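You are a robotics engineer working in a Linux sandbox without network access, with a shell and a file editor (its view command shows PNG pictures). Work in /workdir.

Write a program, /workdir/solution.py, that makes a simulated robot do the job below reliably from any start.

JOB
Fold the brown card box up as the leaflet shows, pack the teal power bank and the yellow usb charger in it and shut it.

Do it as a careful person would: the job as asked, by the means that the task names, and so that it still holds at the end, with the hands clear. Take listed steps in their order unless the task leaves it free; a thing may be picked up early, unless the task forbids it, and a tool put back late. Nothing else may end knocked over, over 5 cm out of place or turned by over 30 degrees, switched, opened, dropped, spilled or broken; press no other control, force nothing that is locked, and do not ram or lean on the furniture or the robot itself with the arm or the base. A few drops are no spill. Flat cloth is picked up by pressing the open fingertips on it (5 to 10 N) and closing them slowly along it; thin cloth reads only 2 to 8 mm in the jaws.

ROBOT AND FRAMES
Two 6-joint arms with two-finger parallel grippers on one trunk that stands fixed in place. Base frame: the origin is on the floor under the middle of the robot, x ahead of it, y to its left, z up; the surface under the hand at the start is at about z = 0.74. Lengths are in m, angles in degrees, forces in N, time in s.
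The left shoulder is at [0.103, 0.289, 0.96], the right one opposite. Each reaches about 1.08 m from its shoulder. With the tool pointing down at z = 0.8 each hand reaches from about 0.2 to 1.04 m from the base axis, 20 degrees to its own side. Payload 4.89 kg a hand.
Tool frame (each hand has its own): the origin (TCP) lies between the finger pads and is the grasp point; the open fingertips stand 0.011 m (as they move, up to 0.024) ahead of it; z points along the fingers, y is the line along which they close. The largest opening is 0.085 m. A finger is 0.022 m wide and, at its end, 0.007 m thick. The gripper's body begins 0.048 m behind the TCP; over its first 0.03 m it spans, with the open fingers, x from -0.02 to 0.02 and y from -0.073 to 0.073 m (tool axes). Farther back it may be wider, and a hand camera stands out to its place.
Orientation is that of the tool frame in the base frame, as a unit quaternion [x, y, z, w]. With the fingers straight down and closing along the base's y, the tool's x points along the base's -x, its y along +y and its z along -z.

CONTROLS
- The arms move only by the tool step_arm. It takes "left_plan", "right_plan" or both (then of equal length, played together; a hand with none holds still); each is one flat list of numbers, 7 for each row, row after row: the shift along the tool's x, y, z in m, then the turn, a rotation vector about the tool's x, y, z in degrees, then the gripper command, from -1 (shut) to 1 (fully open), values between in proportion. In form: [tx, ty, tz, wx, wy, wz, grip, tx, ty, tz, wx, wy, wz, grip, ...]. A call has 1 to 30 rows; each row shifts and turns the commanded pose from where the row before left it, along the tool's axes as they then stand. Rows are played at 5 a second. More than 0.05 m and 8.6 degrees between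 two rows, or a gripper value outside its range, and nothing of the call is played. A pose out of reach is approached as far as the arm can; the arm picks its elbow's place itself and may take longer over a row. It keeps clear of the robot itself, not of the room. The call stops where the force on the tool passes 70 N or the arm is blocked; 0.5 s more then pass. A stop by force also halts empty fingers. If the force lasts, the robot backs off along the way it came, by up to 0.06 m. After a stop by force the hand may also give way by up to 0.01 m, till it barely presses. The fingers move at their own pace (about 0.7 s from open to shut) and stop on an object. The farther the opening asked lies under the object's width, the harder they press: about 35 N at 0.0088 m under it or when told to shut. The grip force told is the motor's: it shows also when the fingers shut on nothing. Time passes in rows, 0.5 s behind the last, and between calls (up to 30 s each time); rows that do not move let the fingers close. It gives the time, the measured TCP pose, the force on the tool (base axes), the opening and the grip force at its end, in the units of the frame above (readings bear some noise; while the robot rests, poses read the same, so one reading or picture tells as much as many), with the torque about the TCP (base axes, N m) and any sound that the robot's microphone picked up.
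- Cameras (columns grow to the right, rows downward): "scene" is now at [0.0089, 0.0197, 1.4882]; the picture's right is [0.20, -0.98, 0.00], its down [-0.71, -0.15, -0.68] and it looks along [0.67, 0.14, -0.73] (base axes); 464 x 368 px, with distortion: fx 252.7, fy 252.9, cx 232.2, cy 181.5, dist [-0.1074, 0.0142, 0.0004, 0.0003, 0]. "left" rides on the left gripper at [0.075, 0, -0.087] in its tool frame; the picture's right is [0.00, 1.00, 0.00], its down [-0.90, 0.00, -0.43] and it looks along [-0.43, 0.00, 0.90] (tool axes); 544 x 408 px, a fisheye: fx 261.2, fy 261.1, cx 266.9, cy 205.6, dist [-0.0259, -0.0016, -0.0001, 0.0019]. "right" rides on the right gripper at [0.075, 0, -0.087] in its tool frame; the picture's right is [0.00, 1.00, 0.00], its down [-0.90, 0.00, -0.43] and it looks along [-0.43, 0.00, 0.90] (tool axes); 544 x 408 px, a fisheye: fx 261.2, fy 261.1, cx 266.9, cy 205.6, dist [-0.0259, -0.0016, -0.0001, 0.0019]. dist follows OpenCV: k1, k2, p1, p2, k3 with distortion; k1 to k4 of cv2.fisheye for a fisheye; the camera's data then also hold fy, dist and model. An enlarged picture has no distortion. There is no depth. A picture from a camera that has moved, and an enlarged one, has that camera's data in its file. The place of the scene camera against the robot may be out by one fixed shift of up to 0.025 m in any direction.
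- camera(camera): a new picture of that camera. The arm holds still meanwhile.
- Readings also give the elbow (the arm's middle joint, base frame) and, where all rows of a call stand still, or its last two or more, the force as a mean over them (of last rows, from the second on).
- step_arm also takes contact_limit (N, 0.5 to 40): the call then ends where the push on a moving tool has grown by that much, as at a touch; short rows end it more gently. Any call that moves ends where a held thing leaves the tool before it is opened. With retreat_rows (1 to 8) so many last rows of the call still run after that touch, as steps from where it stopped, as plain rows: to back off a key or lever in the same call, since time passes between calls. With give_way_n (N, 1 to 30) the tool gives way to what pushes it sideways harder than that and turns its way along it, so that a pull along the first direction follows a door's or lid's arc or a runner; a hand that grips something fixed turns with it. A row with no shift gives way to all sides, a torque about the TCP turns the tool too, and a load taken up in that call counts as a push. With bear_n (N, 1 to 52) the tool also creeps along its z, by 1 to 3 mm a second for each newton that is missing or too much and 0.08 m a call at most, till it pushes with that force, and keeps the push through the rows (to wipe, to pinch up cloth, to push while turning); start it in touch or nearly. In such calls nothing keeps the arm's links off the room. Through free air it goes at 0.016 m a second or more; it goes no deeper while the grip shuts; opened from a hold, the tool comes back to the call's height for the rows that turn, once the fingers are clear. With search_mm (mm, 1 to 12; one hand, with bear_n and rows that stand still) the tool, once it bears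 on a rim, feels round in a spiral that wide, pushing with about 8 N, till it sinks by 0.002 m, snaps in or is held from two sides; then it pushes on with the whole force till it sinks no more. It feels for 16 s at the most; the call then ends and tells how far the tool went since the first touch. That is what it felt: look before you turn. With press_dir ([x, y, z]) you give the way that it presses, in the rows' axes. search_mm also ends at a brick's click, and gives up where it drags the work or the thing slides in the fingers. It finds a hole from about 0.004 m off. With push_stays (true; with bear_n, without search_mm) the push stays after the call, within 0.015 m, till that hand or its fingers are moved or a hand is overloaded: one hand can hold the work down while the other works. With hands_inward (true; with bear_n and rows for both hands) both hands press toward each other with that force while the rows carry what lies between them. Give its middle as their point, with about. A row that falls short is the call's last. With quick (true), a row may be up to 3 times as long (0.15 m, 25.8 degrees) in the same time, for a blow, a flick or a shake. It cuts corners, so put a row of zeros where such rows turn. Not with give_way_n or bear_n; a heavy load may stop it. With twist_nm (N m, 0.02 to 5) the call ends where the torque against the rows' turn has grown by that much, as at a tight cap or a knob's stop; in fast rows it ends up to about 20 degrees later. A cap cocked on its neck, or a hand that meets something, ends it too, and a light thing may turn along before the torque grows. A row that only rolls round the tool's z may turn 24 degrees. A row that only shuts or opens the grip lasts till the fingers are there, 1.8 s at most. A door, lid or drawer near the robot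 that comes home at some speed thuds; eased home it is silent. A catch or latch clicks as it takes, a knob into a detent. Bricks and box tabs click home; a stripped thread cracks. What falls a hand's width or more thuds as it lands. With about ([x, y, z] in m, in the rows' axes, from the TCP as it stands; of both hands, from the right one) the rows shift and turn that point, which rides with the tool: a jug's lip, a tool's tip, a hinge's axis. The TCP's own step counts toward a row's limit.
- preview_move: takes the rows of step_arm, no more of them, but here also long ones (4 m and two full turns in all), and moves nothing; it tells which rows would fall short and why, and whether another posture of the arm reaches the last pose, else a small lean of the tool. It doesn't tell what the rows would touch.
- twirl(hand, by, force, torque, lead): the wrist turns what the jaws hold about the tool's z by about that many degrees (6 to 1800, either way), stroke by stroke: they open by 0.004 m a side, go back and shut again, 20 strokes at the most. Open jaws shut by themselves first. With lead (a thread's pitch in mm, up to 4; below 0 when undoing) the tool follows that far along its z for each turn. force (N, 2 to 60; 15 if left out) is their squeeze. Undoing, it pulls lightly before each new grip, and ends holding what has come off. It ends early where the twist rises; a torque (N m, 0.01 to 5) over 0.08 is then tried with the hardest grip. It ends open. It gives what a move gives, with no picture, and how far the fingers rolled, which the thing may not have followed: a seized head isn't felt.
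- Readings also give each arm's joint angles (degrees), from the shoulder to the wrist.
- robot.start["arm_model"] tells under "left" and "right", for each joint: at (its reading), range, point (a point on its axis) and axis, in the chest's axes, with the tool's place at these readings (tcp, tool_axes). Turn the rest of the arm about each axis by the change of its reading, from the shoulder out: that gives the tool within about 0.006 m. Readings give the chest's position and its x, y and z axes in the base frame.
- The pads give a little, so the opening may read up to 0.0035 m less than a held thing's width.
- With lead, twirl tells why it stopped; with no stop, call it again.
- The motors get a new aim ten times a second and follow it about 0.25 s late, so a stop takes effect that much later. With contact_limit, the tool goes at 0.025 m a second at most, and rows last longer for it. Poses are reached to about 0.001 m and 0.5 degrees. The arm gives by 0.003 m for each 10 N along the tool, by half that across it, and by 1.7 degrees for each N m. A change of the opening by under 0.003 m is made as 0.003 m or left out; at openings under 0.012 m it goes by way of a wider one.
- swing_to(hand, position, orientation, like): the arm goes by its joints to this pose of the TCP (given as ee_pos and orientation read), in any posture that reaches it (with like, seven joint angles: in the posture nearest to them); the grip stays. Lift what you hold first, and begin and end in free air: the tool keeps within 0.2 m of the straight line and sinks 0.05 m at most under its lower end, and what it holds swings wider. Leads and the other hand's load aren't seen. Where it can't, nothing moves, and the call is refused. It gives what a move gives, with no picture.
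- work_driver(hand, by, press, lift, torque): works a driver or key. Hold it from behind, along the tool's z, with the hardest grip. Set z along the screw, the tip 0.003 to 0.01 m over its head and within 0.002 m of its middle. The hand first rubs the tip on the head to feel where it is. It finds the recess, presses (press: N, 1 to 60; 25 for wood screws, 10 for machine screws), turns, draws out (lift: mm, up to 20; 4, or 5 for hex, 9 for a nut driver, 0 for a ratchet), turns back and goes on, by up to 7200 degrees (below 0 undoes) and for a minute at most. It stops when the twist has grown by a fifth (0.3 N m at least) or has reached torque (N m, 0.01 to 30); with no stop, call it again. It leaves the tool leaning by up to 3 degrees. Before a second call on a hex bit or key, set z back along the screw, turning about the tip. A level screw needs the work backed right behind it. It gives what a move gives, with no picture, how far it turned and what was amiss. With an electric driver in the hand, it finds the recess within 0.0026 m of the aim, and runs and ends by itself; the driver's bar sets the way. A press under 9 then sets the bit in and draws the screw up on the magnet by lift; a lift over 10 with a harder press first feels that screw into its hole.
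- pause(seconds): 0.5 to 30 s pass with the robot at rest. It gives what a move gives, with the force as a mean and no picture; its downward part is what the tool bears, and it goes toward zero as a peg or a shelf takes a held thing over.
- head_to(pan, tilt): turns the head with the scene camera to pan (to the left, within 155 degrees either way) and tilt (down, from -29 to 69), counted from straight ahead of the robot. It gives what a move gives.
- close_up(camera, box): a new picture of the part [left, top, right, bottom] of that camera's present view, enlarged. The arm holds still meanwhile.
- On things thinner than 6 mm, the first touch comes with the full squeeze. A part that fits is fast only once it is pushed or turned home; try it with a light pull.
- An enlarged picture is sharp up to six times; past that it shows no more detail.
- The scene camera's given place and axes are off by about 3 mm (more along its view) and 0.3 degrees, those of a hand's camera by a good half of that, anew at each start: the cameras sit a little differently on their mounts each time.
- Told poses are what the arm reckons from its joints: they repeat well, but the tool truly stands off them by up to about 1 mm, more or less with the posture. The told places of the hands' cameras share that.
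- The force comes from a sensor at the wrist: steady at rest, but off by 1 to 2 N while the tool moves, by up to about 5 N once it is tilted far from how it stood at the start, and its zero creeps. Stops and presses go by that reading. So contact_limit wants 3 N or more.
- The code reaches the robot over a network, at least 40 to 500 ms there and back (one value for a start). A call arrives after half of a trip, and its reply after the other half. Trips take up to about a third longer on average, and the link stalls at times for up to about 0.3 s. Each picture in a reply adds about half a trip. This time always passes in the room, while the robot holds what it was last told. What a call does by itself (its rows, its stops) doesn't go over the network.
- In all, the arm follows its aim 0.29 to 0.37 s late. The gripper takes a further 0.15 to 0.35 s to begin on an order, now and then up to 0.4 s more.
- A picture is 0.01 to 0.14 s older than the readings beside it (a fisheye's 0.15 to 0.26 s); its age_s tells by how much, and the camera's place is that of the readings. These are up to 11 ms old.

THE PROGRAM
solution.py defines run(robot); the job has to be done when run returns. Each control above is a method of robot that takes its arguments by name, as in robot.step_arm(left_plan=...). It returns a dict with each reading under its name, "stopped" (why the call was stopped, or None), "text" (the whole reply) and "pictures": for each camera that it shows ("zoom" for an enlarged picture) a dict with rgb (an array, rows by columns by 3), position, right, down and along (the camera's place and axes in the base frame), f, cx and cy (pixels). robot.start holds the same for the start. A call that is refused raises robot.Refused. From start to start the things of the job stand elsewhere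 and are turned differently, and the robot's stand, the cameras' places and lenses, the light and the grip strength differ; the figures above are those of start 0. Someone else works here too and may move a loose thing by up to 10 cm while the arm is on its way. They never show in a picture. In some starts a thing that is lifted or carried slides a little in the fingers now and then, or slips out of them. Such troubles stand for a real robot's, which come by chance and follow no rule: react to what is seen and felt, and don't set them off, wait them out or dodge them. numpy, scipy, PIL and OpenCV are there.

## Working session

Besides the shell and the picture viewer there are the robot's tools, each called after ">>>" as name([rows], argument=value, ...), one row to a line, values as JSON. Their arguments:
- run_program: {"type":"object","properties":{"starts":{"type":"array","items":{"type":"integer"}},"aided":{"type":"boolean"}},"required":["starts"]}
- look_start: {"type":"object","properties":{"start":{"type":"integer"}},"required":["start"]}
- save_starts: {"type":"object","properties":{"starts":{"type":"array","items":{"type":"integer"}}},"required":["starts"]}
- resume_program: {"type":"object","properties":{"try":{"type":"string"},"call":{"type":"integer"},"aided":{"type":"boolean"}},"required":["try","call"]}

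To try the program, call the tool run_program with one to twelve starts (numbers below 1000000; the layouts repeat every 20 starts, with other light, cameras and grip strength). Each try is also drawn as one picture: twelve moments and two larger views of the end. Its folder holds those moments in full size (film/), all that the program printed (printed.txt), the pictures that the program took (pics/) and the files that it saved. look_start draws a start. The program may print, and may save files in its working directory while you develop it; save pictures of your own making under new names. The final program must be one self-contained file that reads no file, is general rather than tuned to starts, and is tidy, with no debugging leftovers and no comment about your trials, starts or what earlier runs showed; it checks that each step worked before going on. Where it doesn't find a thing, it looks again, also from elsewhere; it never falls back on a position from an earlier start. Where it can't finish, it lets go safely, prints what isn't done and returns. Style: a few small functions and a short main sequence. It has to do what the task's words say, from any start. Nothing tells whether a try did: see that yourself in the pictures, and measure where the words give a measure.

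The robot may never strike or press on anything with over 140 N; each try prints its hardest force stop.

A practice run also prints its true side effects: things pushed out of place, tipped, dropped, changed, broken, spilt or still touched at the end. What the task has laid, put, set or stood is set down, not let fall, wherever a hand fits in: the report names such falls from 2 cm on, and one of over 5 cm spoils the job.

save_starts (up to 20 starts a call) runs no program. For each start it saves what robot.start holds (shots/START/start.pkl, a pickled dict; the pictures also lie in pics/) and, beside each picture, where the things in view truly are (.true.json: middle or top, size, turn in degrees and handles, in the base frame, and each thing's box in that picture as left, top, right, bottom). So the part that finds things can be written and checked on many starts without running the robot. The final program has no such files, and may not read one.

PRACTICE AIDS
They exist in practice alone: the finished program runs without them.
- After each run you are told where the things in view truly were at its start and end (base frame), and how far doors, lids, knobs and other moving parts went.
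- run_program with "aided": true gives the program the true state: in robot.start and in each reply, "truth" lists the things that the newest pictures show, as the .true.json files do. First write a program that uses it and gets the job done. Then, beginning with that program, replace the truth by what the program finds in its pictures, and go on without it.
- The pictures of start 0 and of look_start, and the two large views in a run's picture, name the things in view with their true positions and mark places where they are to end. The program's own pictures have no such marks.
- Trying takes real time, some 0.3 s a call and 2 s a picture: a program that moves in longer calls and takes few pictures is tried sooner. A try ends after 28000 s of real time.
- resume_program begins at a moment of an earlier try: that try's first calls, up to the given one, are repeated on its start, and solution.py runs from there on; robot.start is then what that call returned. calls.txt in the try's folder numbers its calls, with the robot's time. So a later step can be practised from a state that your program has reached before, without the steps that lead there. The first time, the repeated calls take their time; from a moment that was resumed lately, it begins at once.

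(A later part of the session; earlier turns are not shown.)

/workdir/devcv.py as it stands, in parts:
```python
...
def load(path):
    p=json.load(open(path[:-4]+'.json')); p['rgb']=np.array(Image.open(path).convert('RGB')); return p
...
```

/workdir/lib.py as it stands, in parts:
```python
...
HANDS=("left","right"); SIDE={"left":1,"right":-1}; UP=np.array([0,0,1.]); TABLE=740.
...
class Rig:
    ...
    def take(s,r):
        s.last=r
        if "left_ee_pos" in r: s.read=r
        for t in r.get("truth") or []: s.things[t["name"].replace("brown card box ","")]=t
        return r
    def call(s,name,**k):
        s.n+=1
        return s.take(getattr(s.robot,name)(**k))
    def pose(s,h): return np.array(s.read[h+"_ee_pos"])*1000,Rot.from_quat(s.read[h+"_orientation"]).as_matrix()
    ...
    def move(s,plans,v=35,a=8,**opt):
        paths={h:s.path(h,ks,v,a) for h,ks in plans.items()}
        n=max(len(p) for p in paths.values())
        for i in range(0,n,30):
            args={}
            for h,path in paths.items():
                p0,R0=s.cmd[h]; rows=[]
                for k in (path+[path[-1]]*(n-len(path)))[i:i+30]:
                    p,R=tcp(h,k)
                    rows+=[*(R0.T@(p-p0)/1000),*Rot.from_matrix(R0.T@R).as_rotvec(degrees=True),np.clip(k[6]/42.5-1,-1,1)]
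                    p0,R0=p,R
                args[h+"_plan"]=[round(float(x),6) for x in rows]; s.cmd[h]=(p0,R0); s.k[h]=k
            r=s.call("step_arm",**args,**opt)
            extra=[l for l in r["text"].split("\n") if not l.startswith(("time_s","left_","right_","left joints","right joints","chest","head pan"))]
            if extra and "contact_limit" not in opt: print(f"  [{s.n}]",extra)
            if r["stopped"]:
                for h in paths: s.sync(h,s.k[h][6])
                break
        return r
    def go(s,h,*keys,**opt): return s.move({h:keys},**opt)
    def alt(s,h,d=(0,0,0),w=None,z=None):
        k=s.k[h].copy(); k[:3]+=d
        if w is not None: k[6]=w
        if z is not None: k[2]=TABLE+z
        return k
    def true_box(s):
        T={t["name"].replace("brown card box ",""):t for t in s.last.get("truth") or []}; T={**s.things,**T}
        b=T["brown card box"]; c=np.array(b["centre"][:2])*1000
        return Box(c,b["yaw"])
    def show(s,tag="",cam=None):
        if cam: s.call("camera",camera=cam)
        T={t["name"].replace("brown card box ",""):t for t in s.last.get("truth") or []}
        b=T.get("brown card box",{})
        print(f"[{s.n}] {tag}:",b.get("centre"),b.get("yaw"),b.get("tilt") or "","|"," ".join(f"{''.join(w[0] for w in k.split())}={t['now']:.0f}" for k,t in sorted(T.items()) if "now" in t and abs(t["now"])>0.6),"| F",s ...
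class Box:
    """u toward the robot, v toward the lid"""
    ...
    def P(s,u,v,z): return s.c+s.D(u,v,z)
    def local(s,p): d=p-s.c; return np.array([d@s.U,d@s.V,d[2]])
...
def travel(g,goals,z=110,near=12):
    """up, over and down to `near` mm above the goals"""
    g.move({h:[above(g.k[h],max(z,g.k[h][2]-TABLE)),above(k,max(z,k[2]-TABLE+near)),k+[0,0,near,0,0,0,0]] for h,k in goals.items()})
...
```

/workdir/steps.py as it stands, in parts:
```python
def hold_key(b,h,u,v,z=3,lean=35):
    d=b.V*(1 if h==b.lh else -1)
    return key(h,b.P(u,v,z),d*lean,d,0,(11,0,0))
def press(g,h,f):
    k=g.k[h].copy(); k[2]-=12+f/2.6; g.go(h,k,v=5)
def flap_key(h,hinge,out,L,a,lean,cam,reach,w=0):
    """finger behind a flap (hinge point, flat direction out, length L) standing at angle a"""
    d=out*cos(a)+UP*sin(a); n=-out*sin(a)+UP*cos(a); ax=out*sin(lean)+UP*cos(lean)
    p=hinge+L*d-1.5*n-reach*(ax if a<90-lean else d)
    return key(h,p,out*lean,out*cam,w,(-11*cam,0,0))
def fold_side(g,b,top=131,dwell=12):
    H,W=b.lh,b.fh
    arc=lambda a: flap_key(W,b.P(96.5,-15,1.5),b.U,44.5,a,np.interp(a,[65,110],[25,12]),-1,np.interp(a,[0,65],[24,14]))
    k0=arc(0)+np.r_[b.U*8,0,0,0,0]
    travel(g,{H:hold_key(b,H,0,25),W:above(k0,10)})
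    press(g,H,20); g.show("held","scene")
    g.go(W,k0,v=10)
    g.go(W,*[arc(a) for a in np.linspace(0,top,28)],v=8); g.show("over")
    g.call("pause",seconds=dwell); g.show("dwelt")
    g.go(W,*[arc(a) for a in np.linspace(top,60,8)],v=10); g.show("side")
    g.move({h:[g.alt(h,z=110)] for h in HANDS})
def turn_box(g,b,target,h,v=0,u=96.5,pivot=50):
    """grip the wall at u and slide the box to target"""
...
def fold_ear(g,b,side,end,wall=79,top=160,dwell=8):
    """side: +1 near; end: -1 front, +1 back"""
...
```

View /workdir/pics/leaf.png

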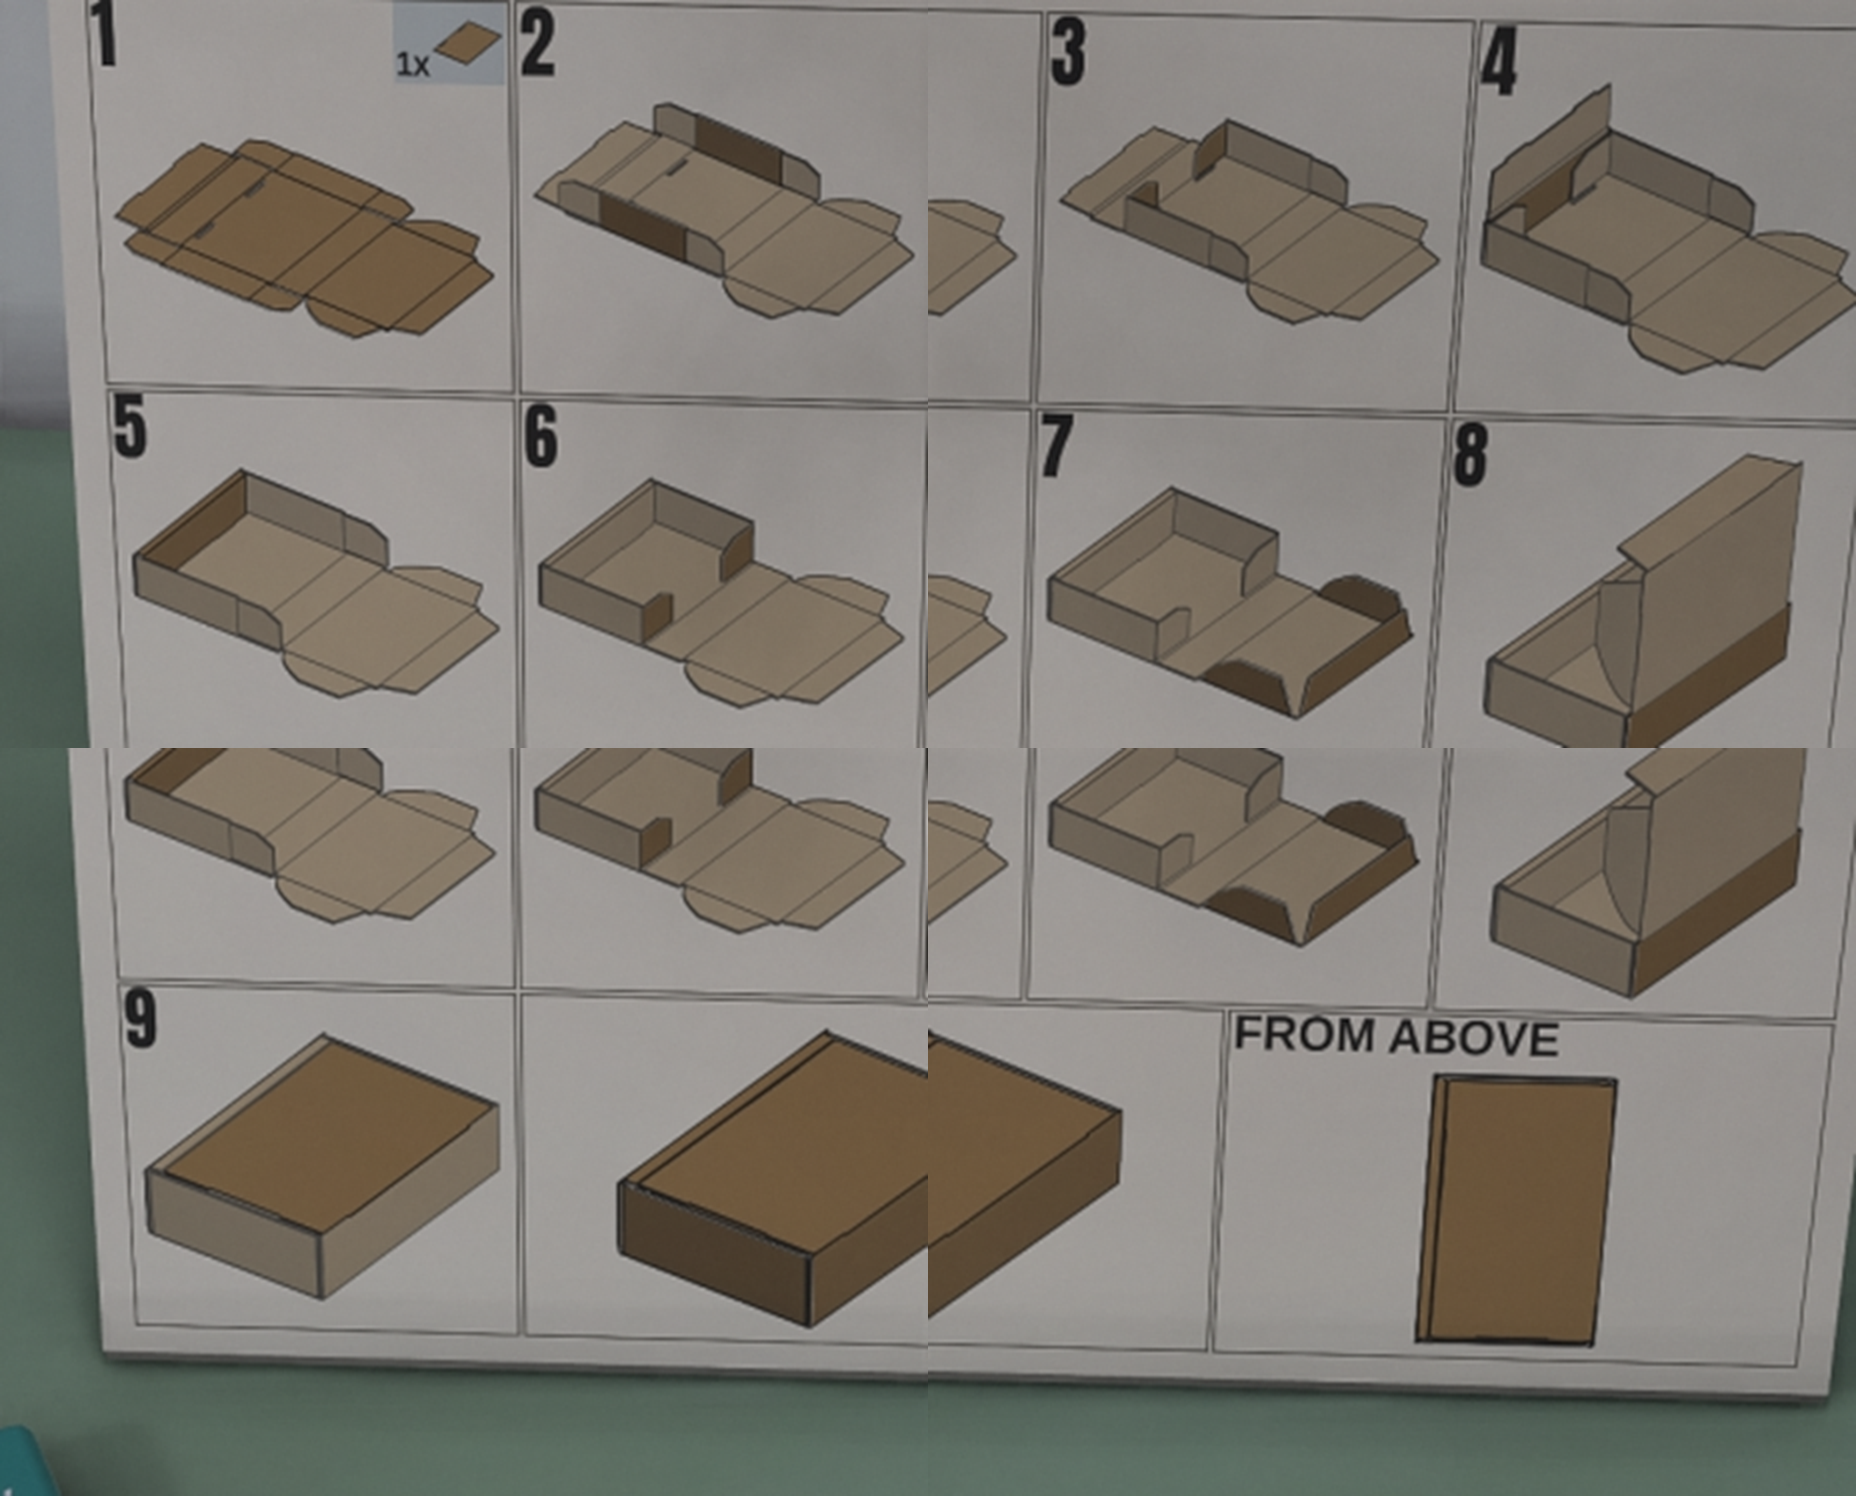

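View /workdir/pics/blank.png

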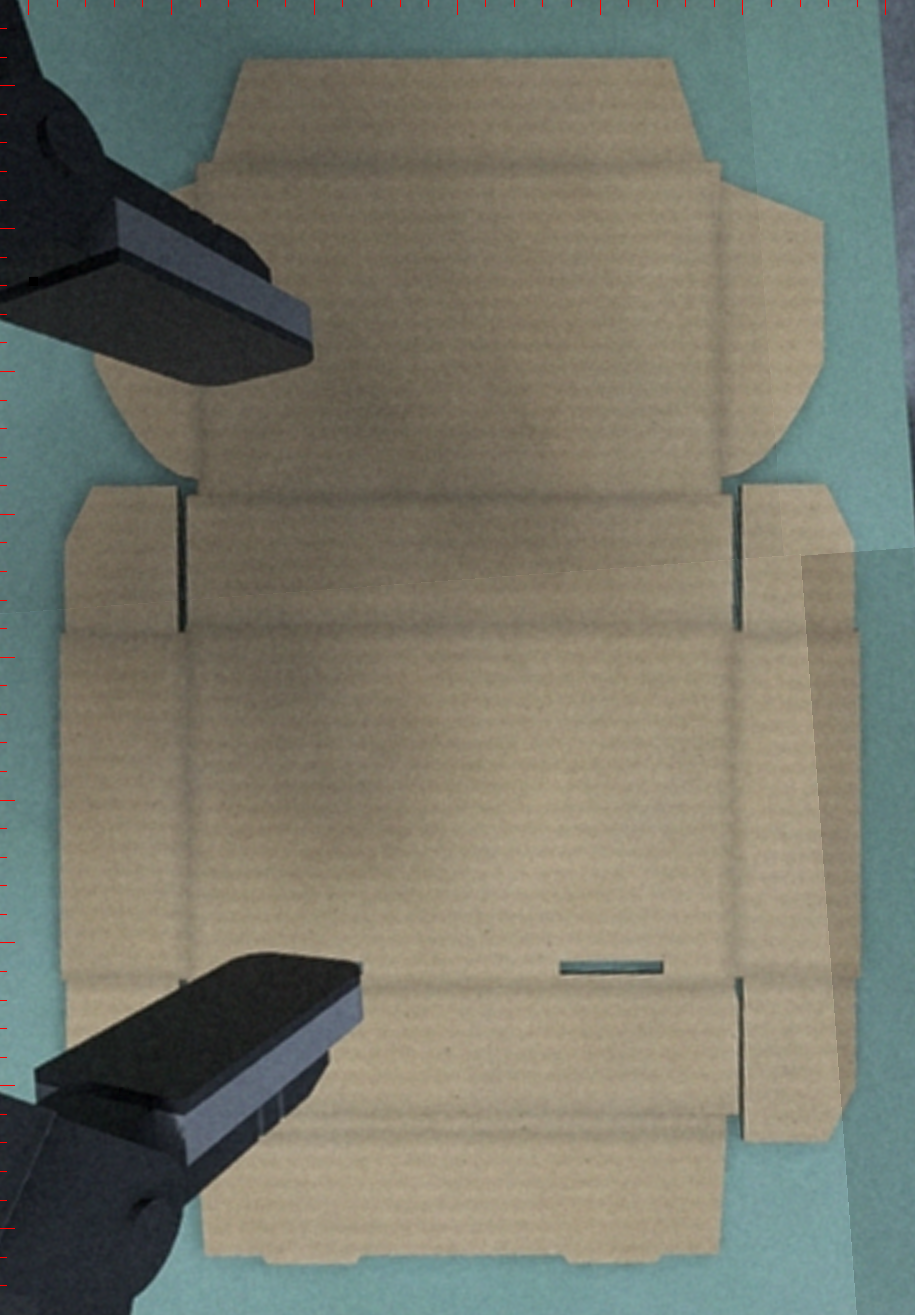

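View /workdir/pics/all0.png

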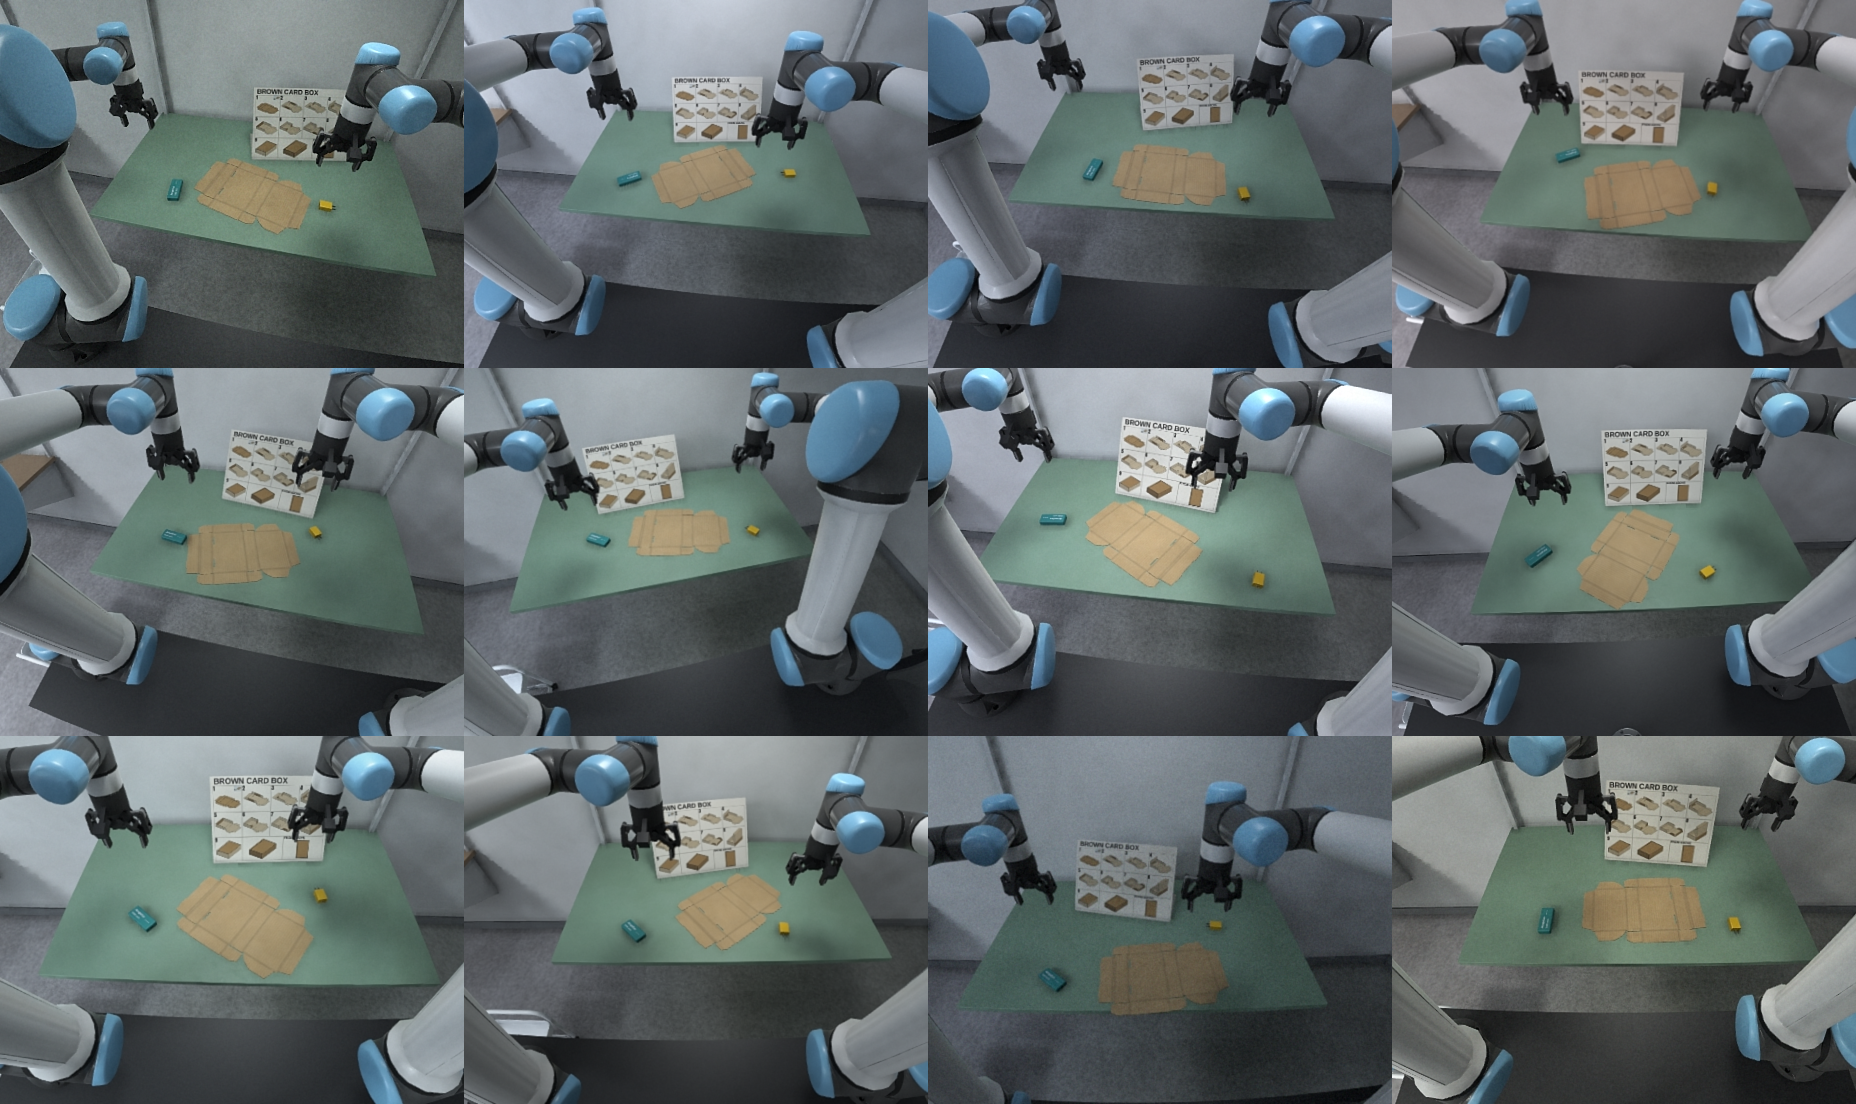

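```bash
cd /workdir; python3 - <<'E'
import re
s=open('lib.py').read()
s=s.replace('"chest","head pan"))]','"chest","head pan","stops so far"))]')
open('lib.py','w').write(s)
import json,glob
for i in range(20):
    t=json.load(open(f'shots/{i}/pics/000_scene.true.json'))['things']
    b=[x for x in t if x['name']=='brown card box'][0]
    p=[x for x in t if x['name'].startswith('teal')][0]; c=[x for x in t if x['name'].startswith('yellow')][0]
    print(i,b['centre'],b['yaw'],b['foot_top_z'],p['centre'][:2],p['yaw'],c['centre'][:2],c['yaw'])
E
cat > e11.py <<'E'
XE=436
def drag(g,t):
    for i in range(3):
        b=g.true_box()
        if np.linalg.norm(b.c-t.c)<3 and abs((b.yaw-t.yaw+180)%360-180)<1.5: break
        pts={b.fh:-90,b.lh:240}
        travel(g,{h:hold_key(b,h,0,v,lean=20) for h,v in pts.items()},z=30)
        g.move({h:[g.alt(h,(0,0,-17))] for h in HANDS},v=5); g.show("pressed")
        g.move({h:[hold_key(t,h,0,v,-2,lean=20)] for h,v in pts.items()},v=8); g.show("dragged")
def run(robot):
    g=Rig(robot); b=g.true_box()
    t=Box([XE+114,50*np.sign(-b.V[1])],180*round(b.yaw/180))
    drag(g,t)
    b=g.true_box(); fold_side(g,b)
    b=g.true_box(); t=Box([XE+114,-50*np.sign(-b.V[1])],t.yaw+180)
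    turn_box(g,b,t,b.fh)
    b=g.true_box(); fold_side(g,b)
    b=g.true_box()
    travel(g,{b.lh:hold_key(b,b.lh,0,45)}); press(g,b.lh,15); g.show("held","scene")
    for s in (1,-1): fold_ear(g,b,s,-1)
    g.show("end","scene")
E
./mk e11.py
```

```text
0 [0.668, 0.129, 0.741] 164.0 [0.74, 0.743] [0.598, 0.372] 9.0 [0.634, -0.203] 85.0
1 [0.688, -0.002, 0.741] 29.0 [0.74, 0.743] [0.597, 0.351] 120.0 [0.695, -0.321] -83.0
2 [0.596, 0.05, 0.741] 176.0 [0.74, 0.743] [0.582, 0.302] -12.0 [0.497, -0.273] 12.0
3 [0.491, 0.021, 0.741] -167.0 [0.74, 0.743] [0.649, 0.286] 117.0 [0.51, -0.295] -13.0
4 [0.525, 0.151, 0.741] -164.0 [0.74, 0.743] [0.541, 0.381] -98.0 [0.677, -0.184] 34.0
5 [0.738, -0.066, 0.741] 168.0 [0.74, 0.743] [0.741, 0.231] -123.0 [0.648, -0.419] -143.0
6 [0.584, 0.099, 0.741] -32.0 [0.74, 0.743] [0.655, 0.49] 95.0 [0.476, -0.265] 167.0
7 [0.541, -0.061, 0.741] 58.0 [0.74, 0.743] [0.489, 0.3] 134.0 [0.398, -0.309] 118.0
8 [0.512, 0.03, 0.741] 146.0 [0.74, 0.743] [0.478, 0.313] -130.0 [0.595, -0.276] -169.0
9 [0.646, -0.103, 0.741] -142.0 [0.74, 0.743] [0.548, 0.226] -135.0 [0.545, -0.323] -7.0
10 [0.556, 0.03, 0.741] -175.0 [0.74, 0.743] [0.53, 0.348] -126.0 [0.786, -0.233] -98.0
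11 [0.542, -0.112, 0.741] 2.0 [0.74, 0.743] [0.481, 0.274] 1.0 [0.454, -0.372] 1.0
12 [0.494, 0.055, 0.741] 171.0 [0.74, 0.743] [0.638, 0.386] 130.0 [0.661, -0.121] -116.0
13 [0.552, -0.11, 0.741] -173.0 [0.74, 0.743] [0.651, 0.219] 81.0 [0.561, -0.462] -32.0
14 [0.499, -0.193, 0.741] -21.0 [0.74, 0.743] [0.629, 0.332] 148.0 [0.618, -0.399] -46.0
15 [0.511, -0.044, 0.741] -154.0 [0.74, 0.743] [0.552, 0.273] -31.0 [0.385, -0.285] 128.0
16 [0.578, -0.03, 0.741] -150.0 [0.74, 0.743] [0.582, 0.349] -92.0 [0.698, -0.34] 137.0
17 [0.48, 0.123, 0.741] -5.0 [0.74, 0.743] [0.411, 0.444] -37.0 [0.556, -0.165] 50.0
18 [0.438, -0.057, 0.741] -97.0 [0.74, 0.743] [0.519, 0.305] 136.0 [0.637, -0.293] -25.0
19 [0.622, -0.024, 0.741] 150.0 [0.74, 0.743] [0.639, 0.211] 138.0 [0.516, -0.361] -138.0
```

>>> run_program(starts=[2], aided=true)

```text
start 2: the program ran to its end; ended at 150 s after 49 calls; force stops 0; side effects: set box is still touched; picture: runs/014_start2/film.png
truly, at the start (base frame, m): brown card box middle [0.596, 0.05, 0.741], turned 176.0 degrees; teal power bank middle [0.582, 0.302, 0.751], turned -12.0 degrees; brown card box inside top [0.595, 0.048, 0.743], turned 176.0 degrees; yellow usb charger middle [0.497, -0.273, 0.751], turned 12.0 degrees; brown card box lid flap middle [0.579, -0.195, 0.741], turned to 0.0 degrees (shut 90.0, open 0.0); brown card box lid middle [0.584, -0.118, 0.741], turned to -0.0 degrees (shut 90.0, open 0.0); brown card box inner wall middle [0.605, 0.188, 0.741], turned to 0.0 degrees (shut 90.0, open 0.0); brown card box right lid wing middle [0.475, -0.113, 0.741], turned to 0.0 degrees (shut 90.0, open 0.0); brown card box left lid wing middle [0.692, -0.128, 0.741], turned to 0.0 degrees (shut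 90.0, open 0.0); brown card box wall top middle [0.603, 0.162, 0.741], turned to -0.0 degrees (shut 90.0, open 0.0); brown card box left front ear middle [0.72, 0.131, 0.741], turned to -0.0 degrees (shut 90.0, open 0.0); brown card box back wall middle [0.59, -0.037, 0.741], turned to -0.0 degrees (shut 90.0, open 0.0); brown card box front wall middle [0.601, 0.137, 0.741], turned to -0.0 degrees (shut 90.0, open 0.0); brown card box right back ear middle [0.471, -0.028, 0.741], turned to 0.0 degrees (shut 90.0, open 0.0); brown card box left back ear middle [0.708, -0.044, 0.741], turned to 0.0 degrees (shut 90.0, open 0.0); brown card box right front ear middle [0.483, 0.147, 0.741], turned to -0.0 degrees (shut 90.0, open 0.0)
truly, at the end (base frame, m): brown card box middle [0.554, 0.048, 0.741], turned 179.0 degrees; teal power bank middle [0.582, 0.302, 0.751], turned -12.0 degrees; brown card box inside top [0.554, 0.047, 0.743], turned 179.0 degrees; yellow usb charger middle [0.497, -0.273, 0.751], turned 12.0 degrees; brown card box back wall middle [0.553, -0.038, 0.742], turned to 0.0 degrees (shut 90.0, open 0.0); brown card box lid middle [0.552, -0.12, 0.742], turned to -0.0 degrees (shut 90.0, open 0.0); brown card box left back ear middle [0.672, -0.039, 0.742], turned to 0.3 degrees (shut 90.0, open 0.0); brown card box right back ear middle [0.434, -0.036, 0.742], turned to 1.2 degrees (shut 90.0, open 0.0); brown card box left side middle [0.673, 0.047, 0.742], turned to 1.3 degrees (shut 90.0, open 0.0); brown card box right side middle [0.434, 0.05, 0.741], turned to -0.0 degrees (shut 90.0, open 0.0); brown card box left front ear middle [0.674, 0.136, 0.742], turned to 0.0 degrees (shut 90.0, open 0.0); brown card box front wall middle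 [0.555, 0.135, 0.742], turned to 0.0 degrees (shut 90.0, open 0.0); brown card box wall top middle [0.555, 0.161, 0.742], turned to 0.1 degrees (shut 90.0, open 0.0); brown card box left lid wing middle [0.66, -0.124, 0.742], turned to 0.7 degrees (shut 90.0, open 0.0); brown card box right lid wing middle [0.443, -0.121, 0.742], turned to 0.0 degrees (shut 90.0, open 0.0); brown card box inner wall middle [0.555, 0.186, 0.742], turned to -0.0 degrees (shut 90.0, open 0.0)
truly, parts that move: brown card box lid flap turns from 90 (shut) to 0 (open) degrees: 0 at the start, 0 to 0 on the way, 0 at the end; brown card box lid turns from 90 (shut) to 0 (open) degrees: -0 at the start, -0 to -0 on the way, -0 at the end; brown card box inner wall turns from 90 (shut) to 0 (open) degrees: 0 at the start, 0 to 0 on the way, -0 at the end; brown card box right lid wing turns from 90 (shut) to 0 (open) degrees: 0 at the start, 0 to 0 on the way, 0 at the end; brown card box left lid wing turns from 90 (shut) to 0 (open) degrees: 0 at the start, 0 to 0.7 on the way, 0.7 at the end; brown card box wall top turns from 90 (shut) to 0 (open) degrees: -0 at the start, -0 to 0.1 on the way, 0.1 at the end; brown card box left front ear turns from 90 (shut) to 0 (open) degrees: -0 at the start, -0 to -0 on the way, 0 at the end; brown card box back wall turns from 90 (shut) to 0 (open) degrees: -0 at the start, -0 to 0.9 on the way, 0 at the end
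[2] pressed: [0.596, 0.05, 0.742] 176.0  |  | F [-3.1 -0.3 12.3] [-3.   0.3 12.2]
[3] dragged: [0.562, 0.05, 0.742] 178.0  |  | F [ 4.5  0.1 10.2] [ 0.2 -0.5 13.5]
[5] pressed: [0.561, 0.05, 0.742] 178.0  |  | F [-2.8 -0.4 12.5] [-3.8  0.1 11.6]
[6] dragged: [0.555, 0.05, 0.742] 179.0  |  | F [ 5.2 -0.3  9.4] [ 0.8  0.5 10.6]
[8] pressed: [0.554, 0.05, 0.742] 179.0  |  | F [-2.  -0.6 13.2] [-3.3  0.9 14.1]
[9] dragged: [0.553, 0.05, 0.742] 180.0  |  | F [ 4.6  0.2 10.3] [-0.9  0.9 12.6]
[12] held: [0.552, 0.05, 0.741] 180.0  |  | F [0.5 0.2 0.5] [-4.8 -0.9 17.1]
[14] over: [0.554, 0.05, 0.741] 179.0  | llw=1 ls=1 rbe=1 rfe=1 | F [-0.3  0.1  0.5] [ 4.1 -0.9 16.1]
[15] dwelt: [0.554, 0.05, 0.741] 179.0  | llw=1 ls=1 rbe=1 rfe=1 | F [-0.2  0.   0.1] [ 2.9 -0.7 16.3]
[16] side: [0.554, 0.05, 0.741] 179.0  | llw=1 ls=1 rbe=1 rfe=1 | F [ 0.4 -0.1  0.5] [ 3.5 -0.7 16.1]
[21] gripped 0.0: [0.552, 0.049, 0.743] 179.0 1 | ls=1 rbe=1 rfe=1 rs=-5 | F [-0.1  0.2  0.3] [-0.4  0.  -0.2]
[23] turned: [0.552, 0.049, 0.743] 179.0 1 | llw=1 ls=1 rbe=1 rs=-5 | F [0.3 0.7 0.3] [ 0.2 -0.1 -0.4]
[25] released: [0.552, 0.049, 0.743] 179.0 1 | llw=1 ls=1 rbe=1 rs=-5 | F [ 0.1 -0.2 -0.5] [ 0.1  0.  -0.6]
[28] held: [0.552, 0.049, 0.741] 179.0  | llw=1 ls=1 rbe=1 rfe=1 | F [0.6 0.  0.6] [-4.4  0.  17.7]
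[30] over: [0.556, 0.048, 0.741] 179.0  | ls=1 rbe=1 rfe=1 | F [0.  0.1 0.3] [ 2.6 -1.8 17.3]
[31] dwelt: [0.555, 0.048, 0.741] 179.0  | ls=1 rbe=1 rfe=1 | F [0.  0.  0.4] [ 2.  -1.8 17.2]
[32] side: [0.555, 0.048, 0.741] 179.0  | ls=1 rbe=1 rfe=1 | F [0.9 0.1 0.7] [ 1.9 -1.7 16.9]
[36] held: [0.553, 0.048, 0.741] 179.0  | llw=1 ls=1 rbe=1 rfe=1 | F [ 1.   0.  -0.8] [-3.6 -0.9 12.8]
[39] ear over: [0.553, 0.048, 0.741] 179.0  | llw=1 ls=1 rbe=1 rfe=1 | F [0.6 0.6 0. ] [-2.4 -0.4 12.7]
[42] ear: [0.554, 0.048, 0.741] 179.0  | llw=1 ls=1 rbe=1 rfe=1 | F [ 0.3  0.4 -0.8] [-1.8 -0.2 12.2]
[45] ear over: [0.554, 0.048, 0.741] 179.0  | llw=1 ls=1 rbe=1 | F [-0.3  0.  -0.2] [-0.8  0.4 12.3]
[48] ear: [0.554, 0.048, 0.741] 179.0  | llw=1 ls=1 rbe=1 | F [ 0.  -0.2 -0.3] [-0.6 -0.2 12.2]
[49] end: [0.554, 0.048, 0.741] 179.0  | llw=1 ls=1 rbe=1 | F [ 0.  -0.2 -0.3] [-0.6 -0.2 12.2]
```

```bash
cd /workdir; ls runs/014_start2 runs/014_start2/film runs/014_start2/pics; sed -n 10,18p runs/014_start2/calls.txt | cut -c1-250; tail -5 runs/011_start2/printed.txt; head -5 runs/011_start2/printed.txt
```

```text
runs/014_start2:
calls.txt
film
film.png
pics
printed.txt
solution.py

runs/014_start2/film:
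00_0s.png
01_12s.png
02_22s.png
03_43s.png
04_59s.png
05_70s.png
06_76s.png
07_97s.png
08_104s.png
09_125s.png
10_146s.png
11_150s.png

runs/014_start2/pics:
000_left.json
000_left.png
000_right.json
000_right.png
000_scene.json
000_scene.png
015_scene.json
015_scene.png
033_scene.json
033_scene.png
037_scene.json
037_scene.png
048_scene.json
048_scene.png
065_scene.json
065_scene.png
10 20.7 s step_arm
11 22.2 s step_arm
12 22.3 s camera
13 24.1 s step_arm
14 30.4 s step_arm
15 43.0 s pause
16 45.3 s step_arm
17 46.8 s step_arm
18 53.5 s step_arm
held 138 [-6.5 -1.3  4. ] 136.7 -3.7
    free [-2.9  0.3  0.3] 77.3 -0.9
held 150 [-13.1  -5.9  10.8] 142.9 -15.5
    free [-2.7  0.5  0.5] 80.4 -5.9
later [-2.6  0.7  0.8] 80.3 -5.9
[5] dragged: box [0.552, 0.053, 0.741] 178.0 0 | 
hold [-6.3 -0.5 25.2]
[8] : box [0.552, 0.052, 0.741] 178.0 0 | 
under [-4.7  0.4 -0.3] 1.3 0.0
held 90 [-5.7 -0.3 -0.9] 93.4 0.0
```

View /workdir/runs/014_start2/film.png

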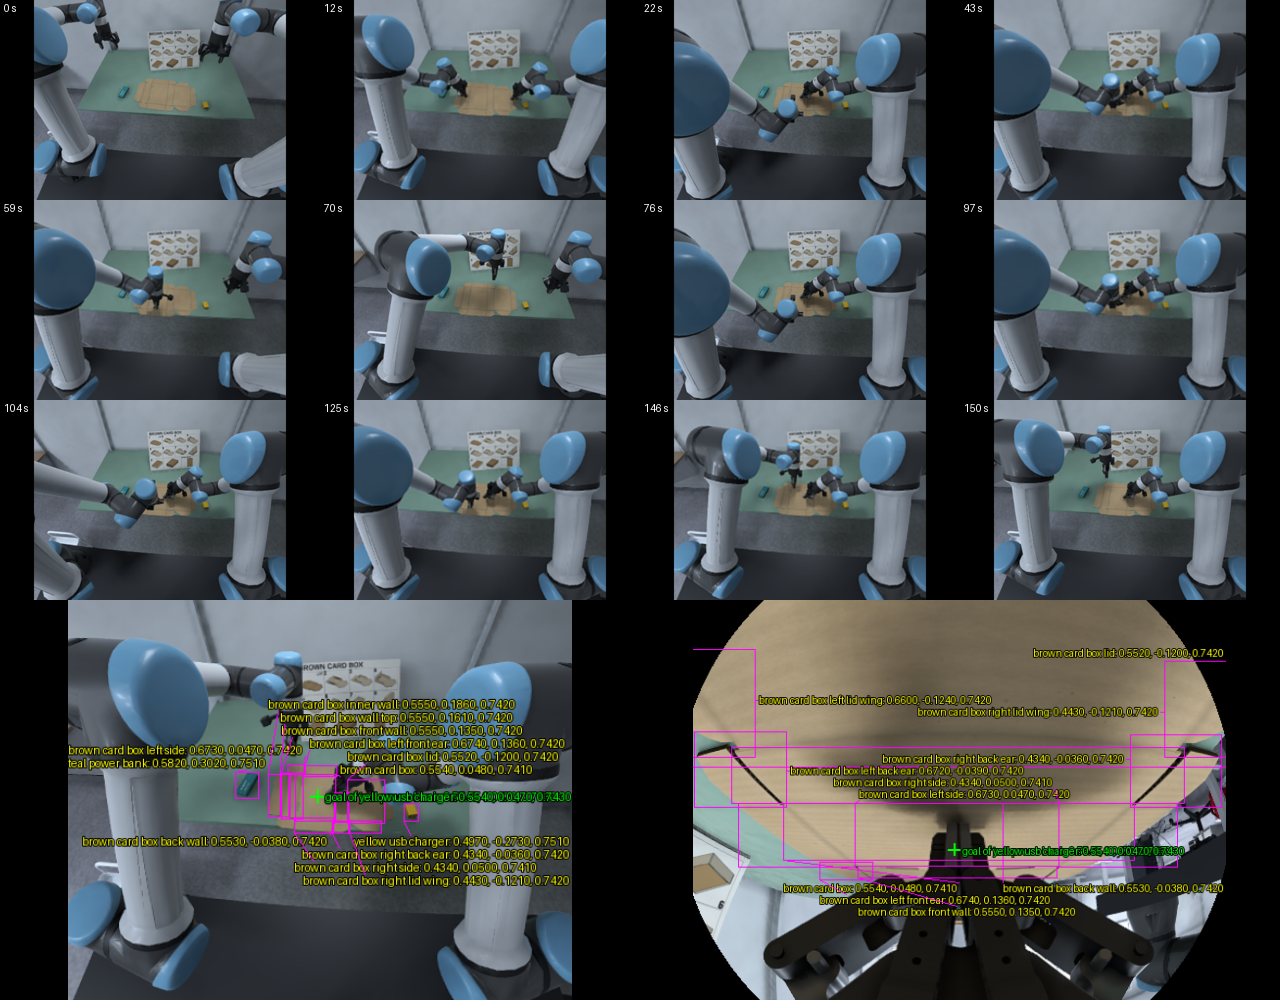

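```bash
cd /workdir; cat > e12.py <<'E'
def run(robot):
    g=Rig(robot); g.show("","scene"); b=g.true_box(); W=b.fh
    arc=lambda a: flap_key(W,b.P(96.5,-15,1.5),b.U,44.5,a,np.interp(a,[65,110],[25,12]),-1,np.interp(a,[0,65],[24,14]))
    print(b.local(g.k[W][:3]),g.k[W],b.local(arc(0)[:3]))
    g.call("close_up",camera=W,box=[170,200,370,400])
    for a in (0,4,8,12,16,20,25,30,40,50):
        g.go(W,arc(a),v=4); p,R=g.pose(W); g.show(f"{a} {b.local(p+R@[11,0,23.6])}")
        if a in(0,16): g.call("close_up",camera=W,box=[170,200,370,400])
E
./mk e12.py
```

```text
(no output)
```

>>> resume_program(try="014_start2", call=13, aided=true)

```text
start 2: the program ran to its end; ended at 36 s after 14 calls; force stops 1, the hardest at 75 N; side effects: set box is still touched; picture: runs/015_start2/film.png
truly, at the start (base frame, m): brown card box middle [0.596, 0.05, 0.741], turned 176.0 degrees; teal power bank middle [0.582, 0.302, 0.751], turned -12.0 degrees; brown card box inside top [0.595, 0.048, 0.743], turned 176.0 degrees; yellow usb charger middle [0.497, -0.273, 0.751], turned 12.0 degrees; brown card box lid flap middle [0.579, -0.195, 0.741], turned to 0.0 degrees (shut 90.0, open 0.0); brown card box lid middle [0.584, -0.118, 0.741], turned to -0.0 degrees (shut 90.0, open 0.0); brown card box inner wall middle [0.605, 0.188, 0.741], turned to 0.0 degrees (shut 90.0, open 0.0); brown card box right lid wing middle [0.475, -0.113, 0.741], turned to 0.0 degrees (shut 90.0, open 0.0); brown card box left lid wing middle [0.692, -0.128, 0.741], turned to 0.0 degrees (shut 90.0, open 0.0); brown card box wall top middle [0.603, 0.162, 0.741], turned to -0.0 degrees (shut 90.0, open 0.0); brown card box left front ear middle [0.72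, 0.131, 0.741], turned to -0.0 degrees (shut 90.0, open 0.0); brown card box back wall middle [0.59, -0.037, 0.741], turned to -0.0 degrees (shut 90.0, open 0.0); brown card box front wall middle [0.601, 0.137, 0.741], turned to -0.0 degrees (shut 90.0, open 0.0); brown card box right back ear middle [0.471, -0.028, 0.741], turned to 0.0 degrees (shut 90.0, open 0.0); brown card box left back ear middle [0.708, -0.044, 0.741], turned to 0.0 degrees (shut 90.0, open 0.0); brown card box right front ear middle [0.483, 0.147, 0.741], turned to -0.0 degrees (shut 90.0, open 0.0)
truly, at the end (base frame, m): brown card box middle [0.547, 0.05, 0.746], turned 179.0 degrees; teal power bank middle [0.582, 0.302, 0.751], turned -12.0 degrees; brown card box inside top [0.547, 0.048, 0.748], turned 179.0 degrees; yellow usb charger middle [0.497, -0.273, 0.751], turned 12.0 degrees; brown card box right side middle [0.429, 0.051, 0.743], turned to -21.8 degrees (shut 90.0, open 0.0); brown card box back wall middle [0.546, -0.037, 0.746], turned to 0.5 degrees (shut 90.0, open 0.0); brown card box right front ear middle [0.43, 0.14, 0.744], turned to 1.4 degrees (shut 90.0, open 0.0); brown card box right back ear middle [0.428, -0.035, 0.743], turned to 1.4 degrees (shut 90.0, open 0.0); brown card box front wall middle [0.548, 0.137, 0.746], turned to 0.0 degrees (shut 90.0, open 0.0); brown card box left side middle [0.666, 0.048, 0.742], turned to 2.6 degrees (shut 90.0, open 0.0); brown card box left back ear middle [0.665, -0.038, 0.742], turned to 0.4 degrees (shut 90.0, open 0.0); brown card box lid middle [0.545, -0.119, 0.747], turned to 0.2 degrees (shut 90.0, open 0.0); brown card box wall top middle [0.548, 0.162, 0.746], turned to 0.1 degrees (shut 90.0, open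 0.0); brown card box left front ear middle [0.667, 0.138, 0.742], turned to 0.0 degrees (shut 90.0, open 0.0); brown card box inner wall middle [0.548, 0.188, 0.747], turned to -0.0 degrees (shut 90.0, open 0.0); brown card box left lid wing middle [0.653, -0.122, 0.742], turned to 1.3 degrees (shut 90.0, open 0.0)
truly, parts that move: brown card box lid flap turns from 90 (shut) to 0 (open) degrees: 0 at the start, 0 to 0 on the way, -0 at the end; brown card box lid turns from 90 (shut) to 0 (open) degrees: -0 at the start, -0 to 0.2 on the way, 0.2 at the end; brown card box inner wall turns from 90 (shut) to 0 (open) degrees: 0 at the start, 0 to 0 on the way, -0 at the end; brown card box right lid wing turns from 90 (shut) to 0 (open) degrees: 0 at the start, 0 to 0 on the way, 0 at the end; brown card box left lid wing turns from 90 (shut) to 0 (open) degrees: 0 at the start, 0 to 1.3 on the way, 1.3 at the end; brown card box wall top turns from 90 (shut) to 0 (open) degrees: -0 at the start, -0 to 0.1 on the way, 0.1 at the end; brown card box left front ear turns from 90 (shut) to 0 (open) degrees: -0 at the start, -0 to -0 on the way, 0 at the end; brown card box back wall turns from 90 (shut) to 0 (open) degrees: -0 at the start, -0 to 1.9 on the way, 0.5 at the end
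[1] : [0.55, 0.05, 0.747] 180.0 3 | bw=1 llw=1 ls=3 rbe=3 rfe=3 rs=-24 | F [-6.1  5.  53.6] [-8.6 -3.6 29.3]
[144.8 -14.7  -6. ] [405.2  64.7 734.  -27.7   0.3 179.6   0. ] [140.8 -15.  -26.4]
  [3] ['stopped in row 4 (left hand): the force on the tool passed its limit at 75 N (the readings are from after the stop); the commanded pose is now the measured one']
[3] 0 [135.9 -15.   -0. ]: [0.55, 0.05, 0.747] 180.0 3 | llw=1 ls=2 rbe=1 rfe=1 rs=-21 | F [-6.1  0.4  9.1] [-1.1 -1.5  1.4]
[5] 4 [134.  -14.9  -5.9]: [0.541, 0.05, 0.752] 180.0 6 | bw=2 llw=1 ls=6 rbe=2 rfe=3 rs=-53 | F [-18.6   5.1  38.7] [-4.6 -0.5 10. ]
[6] 8 [134.  -14.8  -6.4]: [0.54, 0.05, 0.753] 180.0 7 | bw=2 llw=1 ls=7 rbe=2 rfe=3 rs=-56 | F [-17.3   4.   30.4] [-4.5  0.2 10.2]
[7] 12 [134.  -14.8  -6.4]: [0.54, 0.05, 0.753] 180.0 7 | bw=2 llw=1 ls=7 rbe=2 rfe=3 rs=-56 | F [-16.6   3.   20.9] [-4.4 -0.1 10.5]
[8] 16 [134.1 -14.8  -6.1]: [0.54, 0.05, 0.753] 180.0 6 | bw=2 llw=1 ls=6 rbe=2 rfe=3 rs=-55 | F [-18.2   0.8  13.8] [-3.7 -0.1  9.5]
[10] 20 [134.1 -15.1  -5.6]: [0.541, 0.05, 0.752] 180.0 6 | bw=2 llw=1 ls=6 rbe=1 rfe=2 rs=-52 | F [-19.2  -0.1   6.3] [-0.3  0.2  7.9]
[11] 25 [130.9 -15.2  -1.4]: [0.543, 0.05, 0.751] 180.0 6 | bw=2 llw=1 ls=6 rbe=1 rfe=2 rs=-48 | F [-12.7  -0.1   5.1] [4.  1.  6.6]
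[12] 30 [127.1 -15.3   2.4]: [0.547, 0.049, 0.748] 179.0 3 | bw=1 llw=1 ls=4 rbe=1 rfe=1 rs=-28 | F [-5.7  0.3  3.9] [ 2.2 -1.1  2.3]
[13] 40 [121.4 -14.6  10. ]: [0.547, 0.05, 0.746] 179.0 3 | llw=1 ls=3 rbe=1 rfe=1 rs=-22 | F [ 0.4  0.1 -0.4] [-0.3 -0.4 -0.8]
[14] 50 [117.  -15.   17.3]: [0.547, 0.05, 0.746] 179.0 3 | llw=1 ls=3 rbe=1 rfe=1 rs=-22 | F [ 0.7  0.  -0.5] [ 0.1 -0.1 -1. ]
```

```bash
cd /workdir; sed -i 's/k0=arc(0)+np.r_\[b.U\*8,0,0,0,0\]/k0=arc(0)+np.r_[b.U*20,0,0,0,0]/' steps.py; ./mk e11.py; grep -n "k0=arc" solution.py
```

```text
111:    k0=arc(0)+np.r_[b.U*20,0,0,0,0]
```

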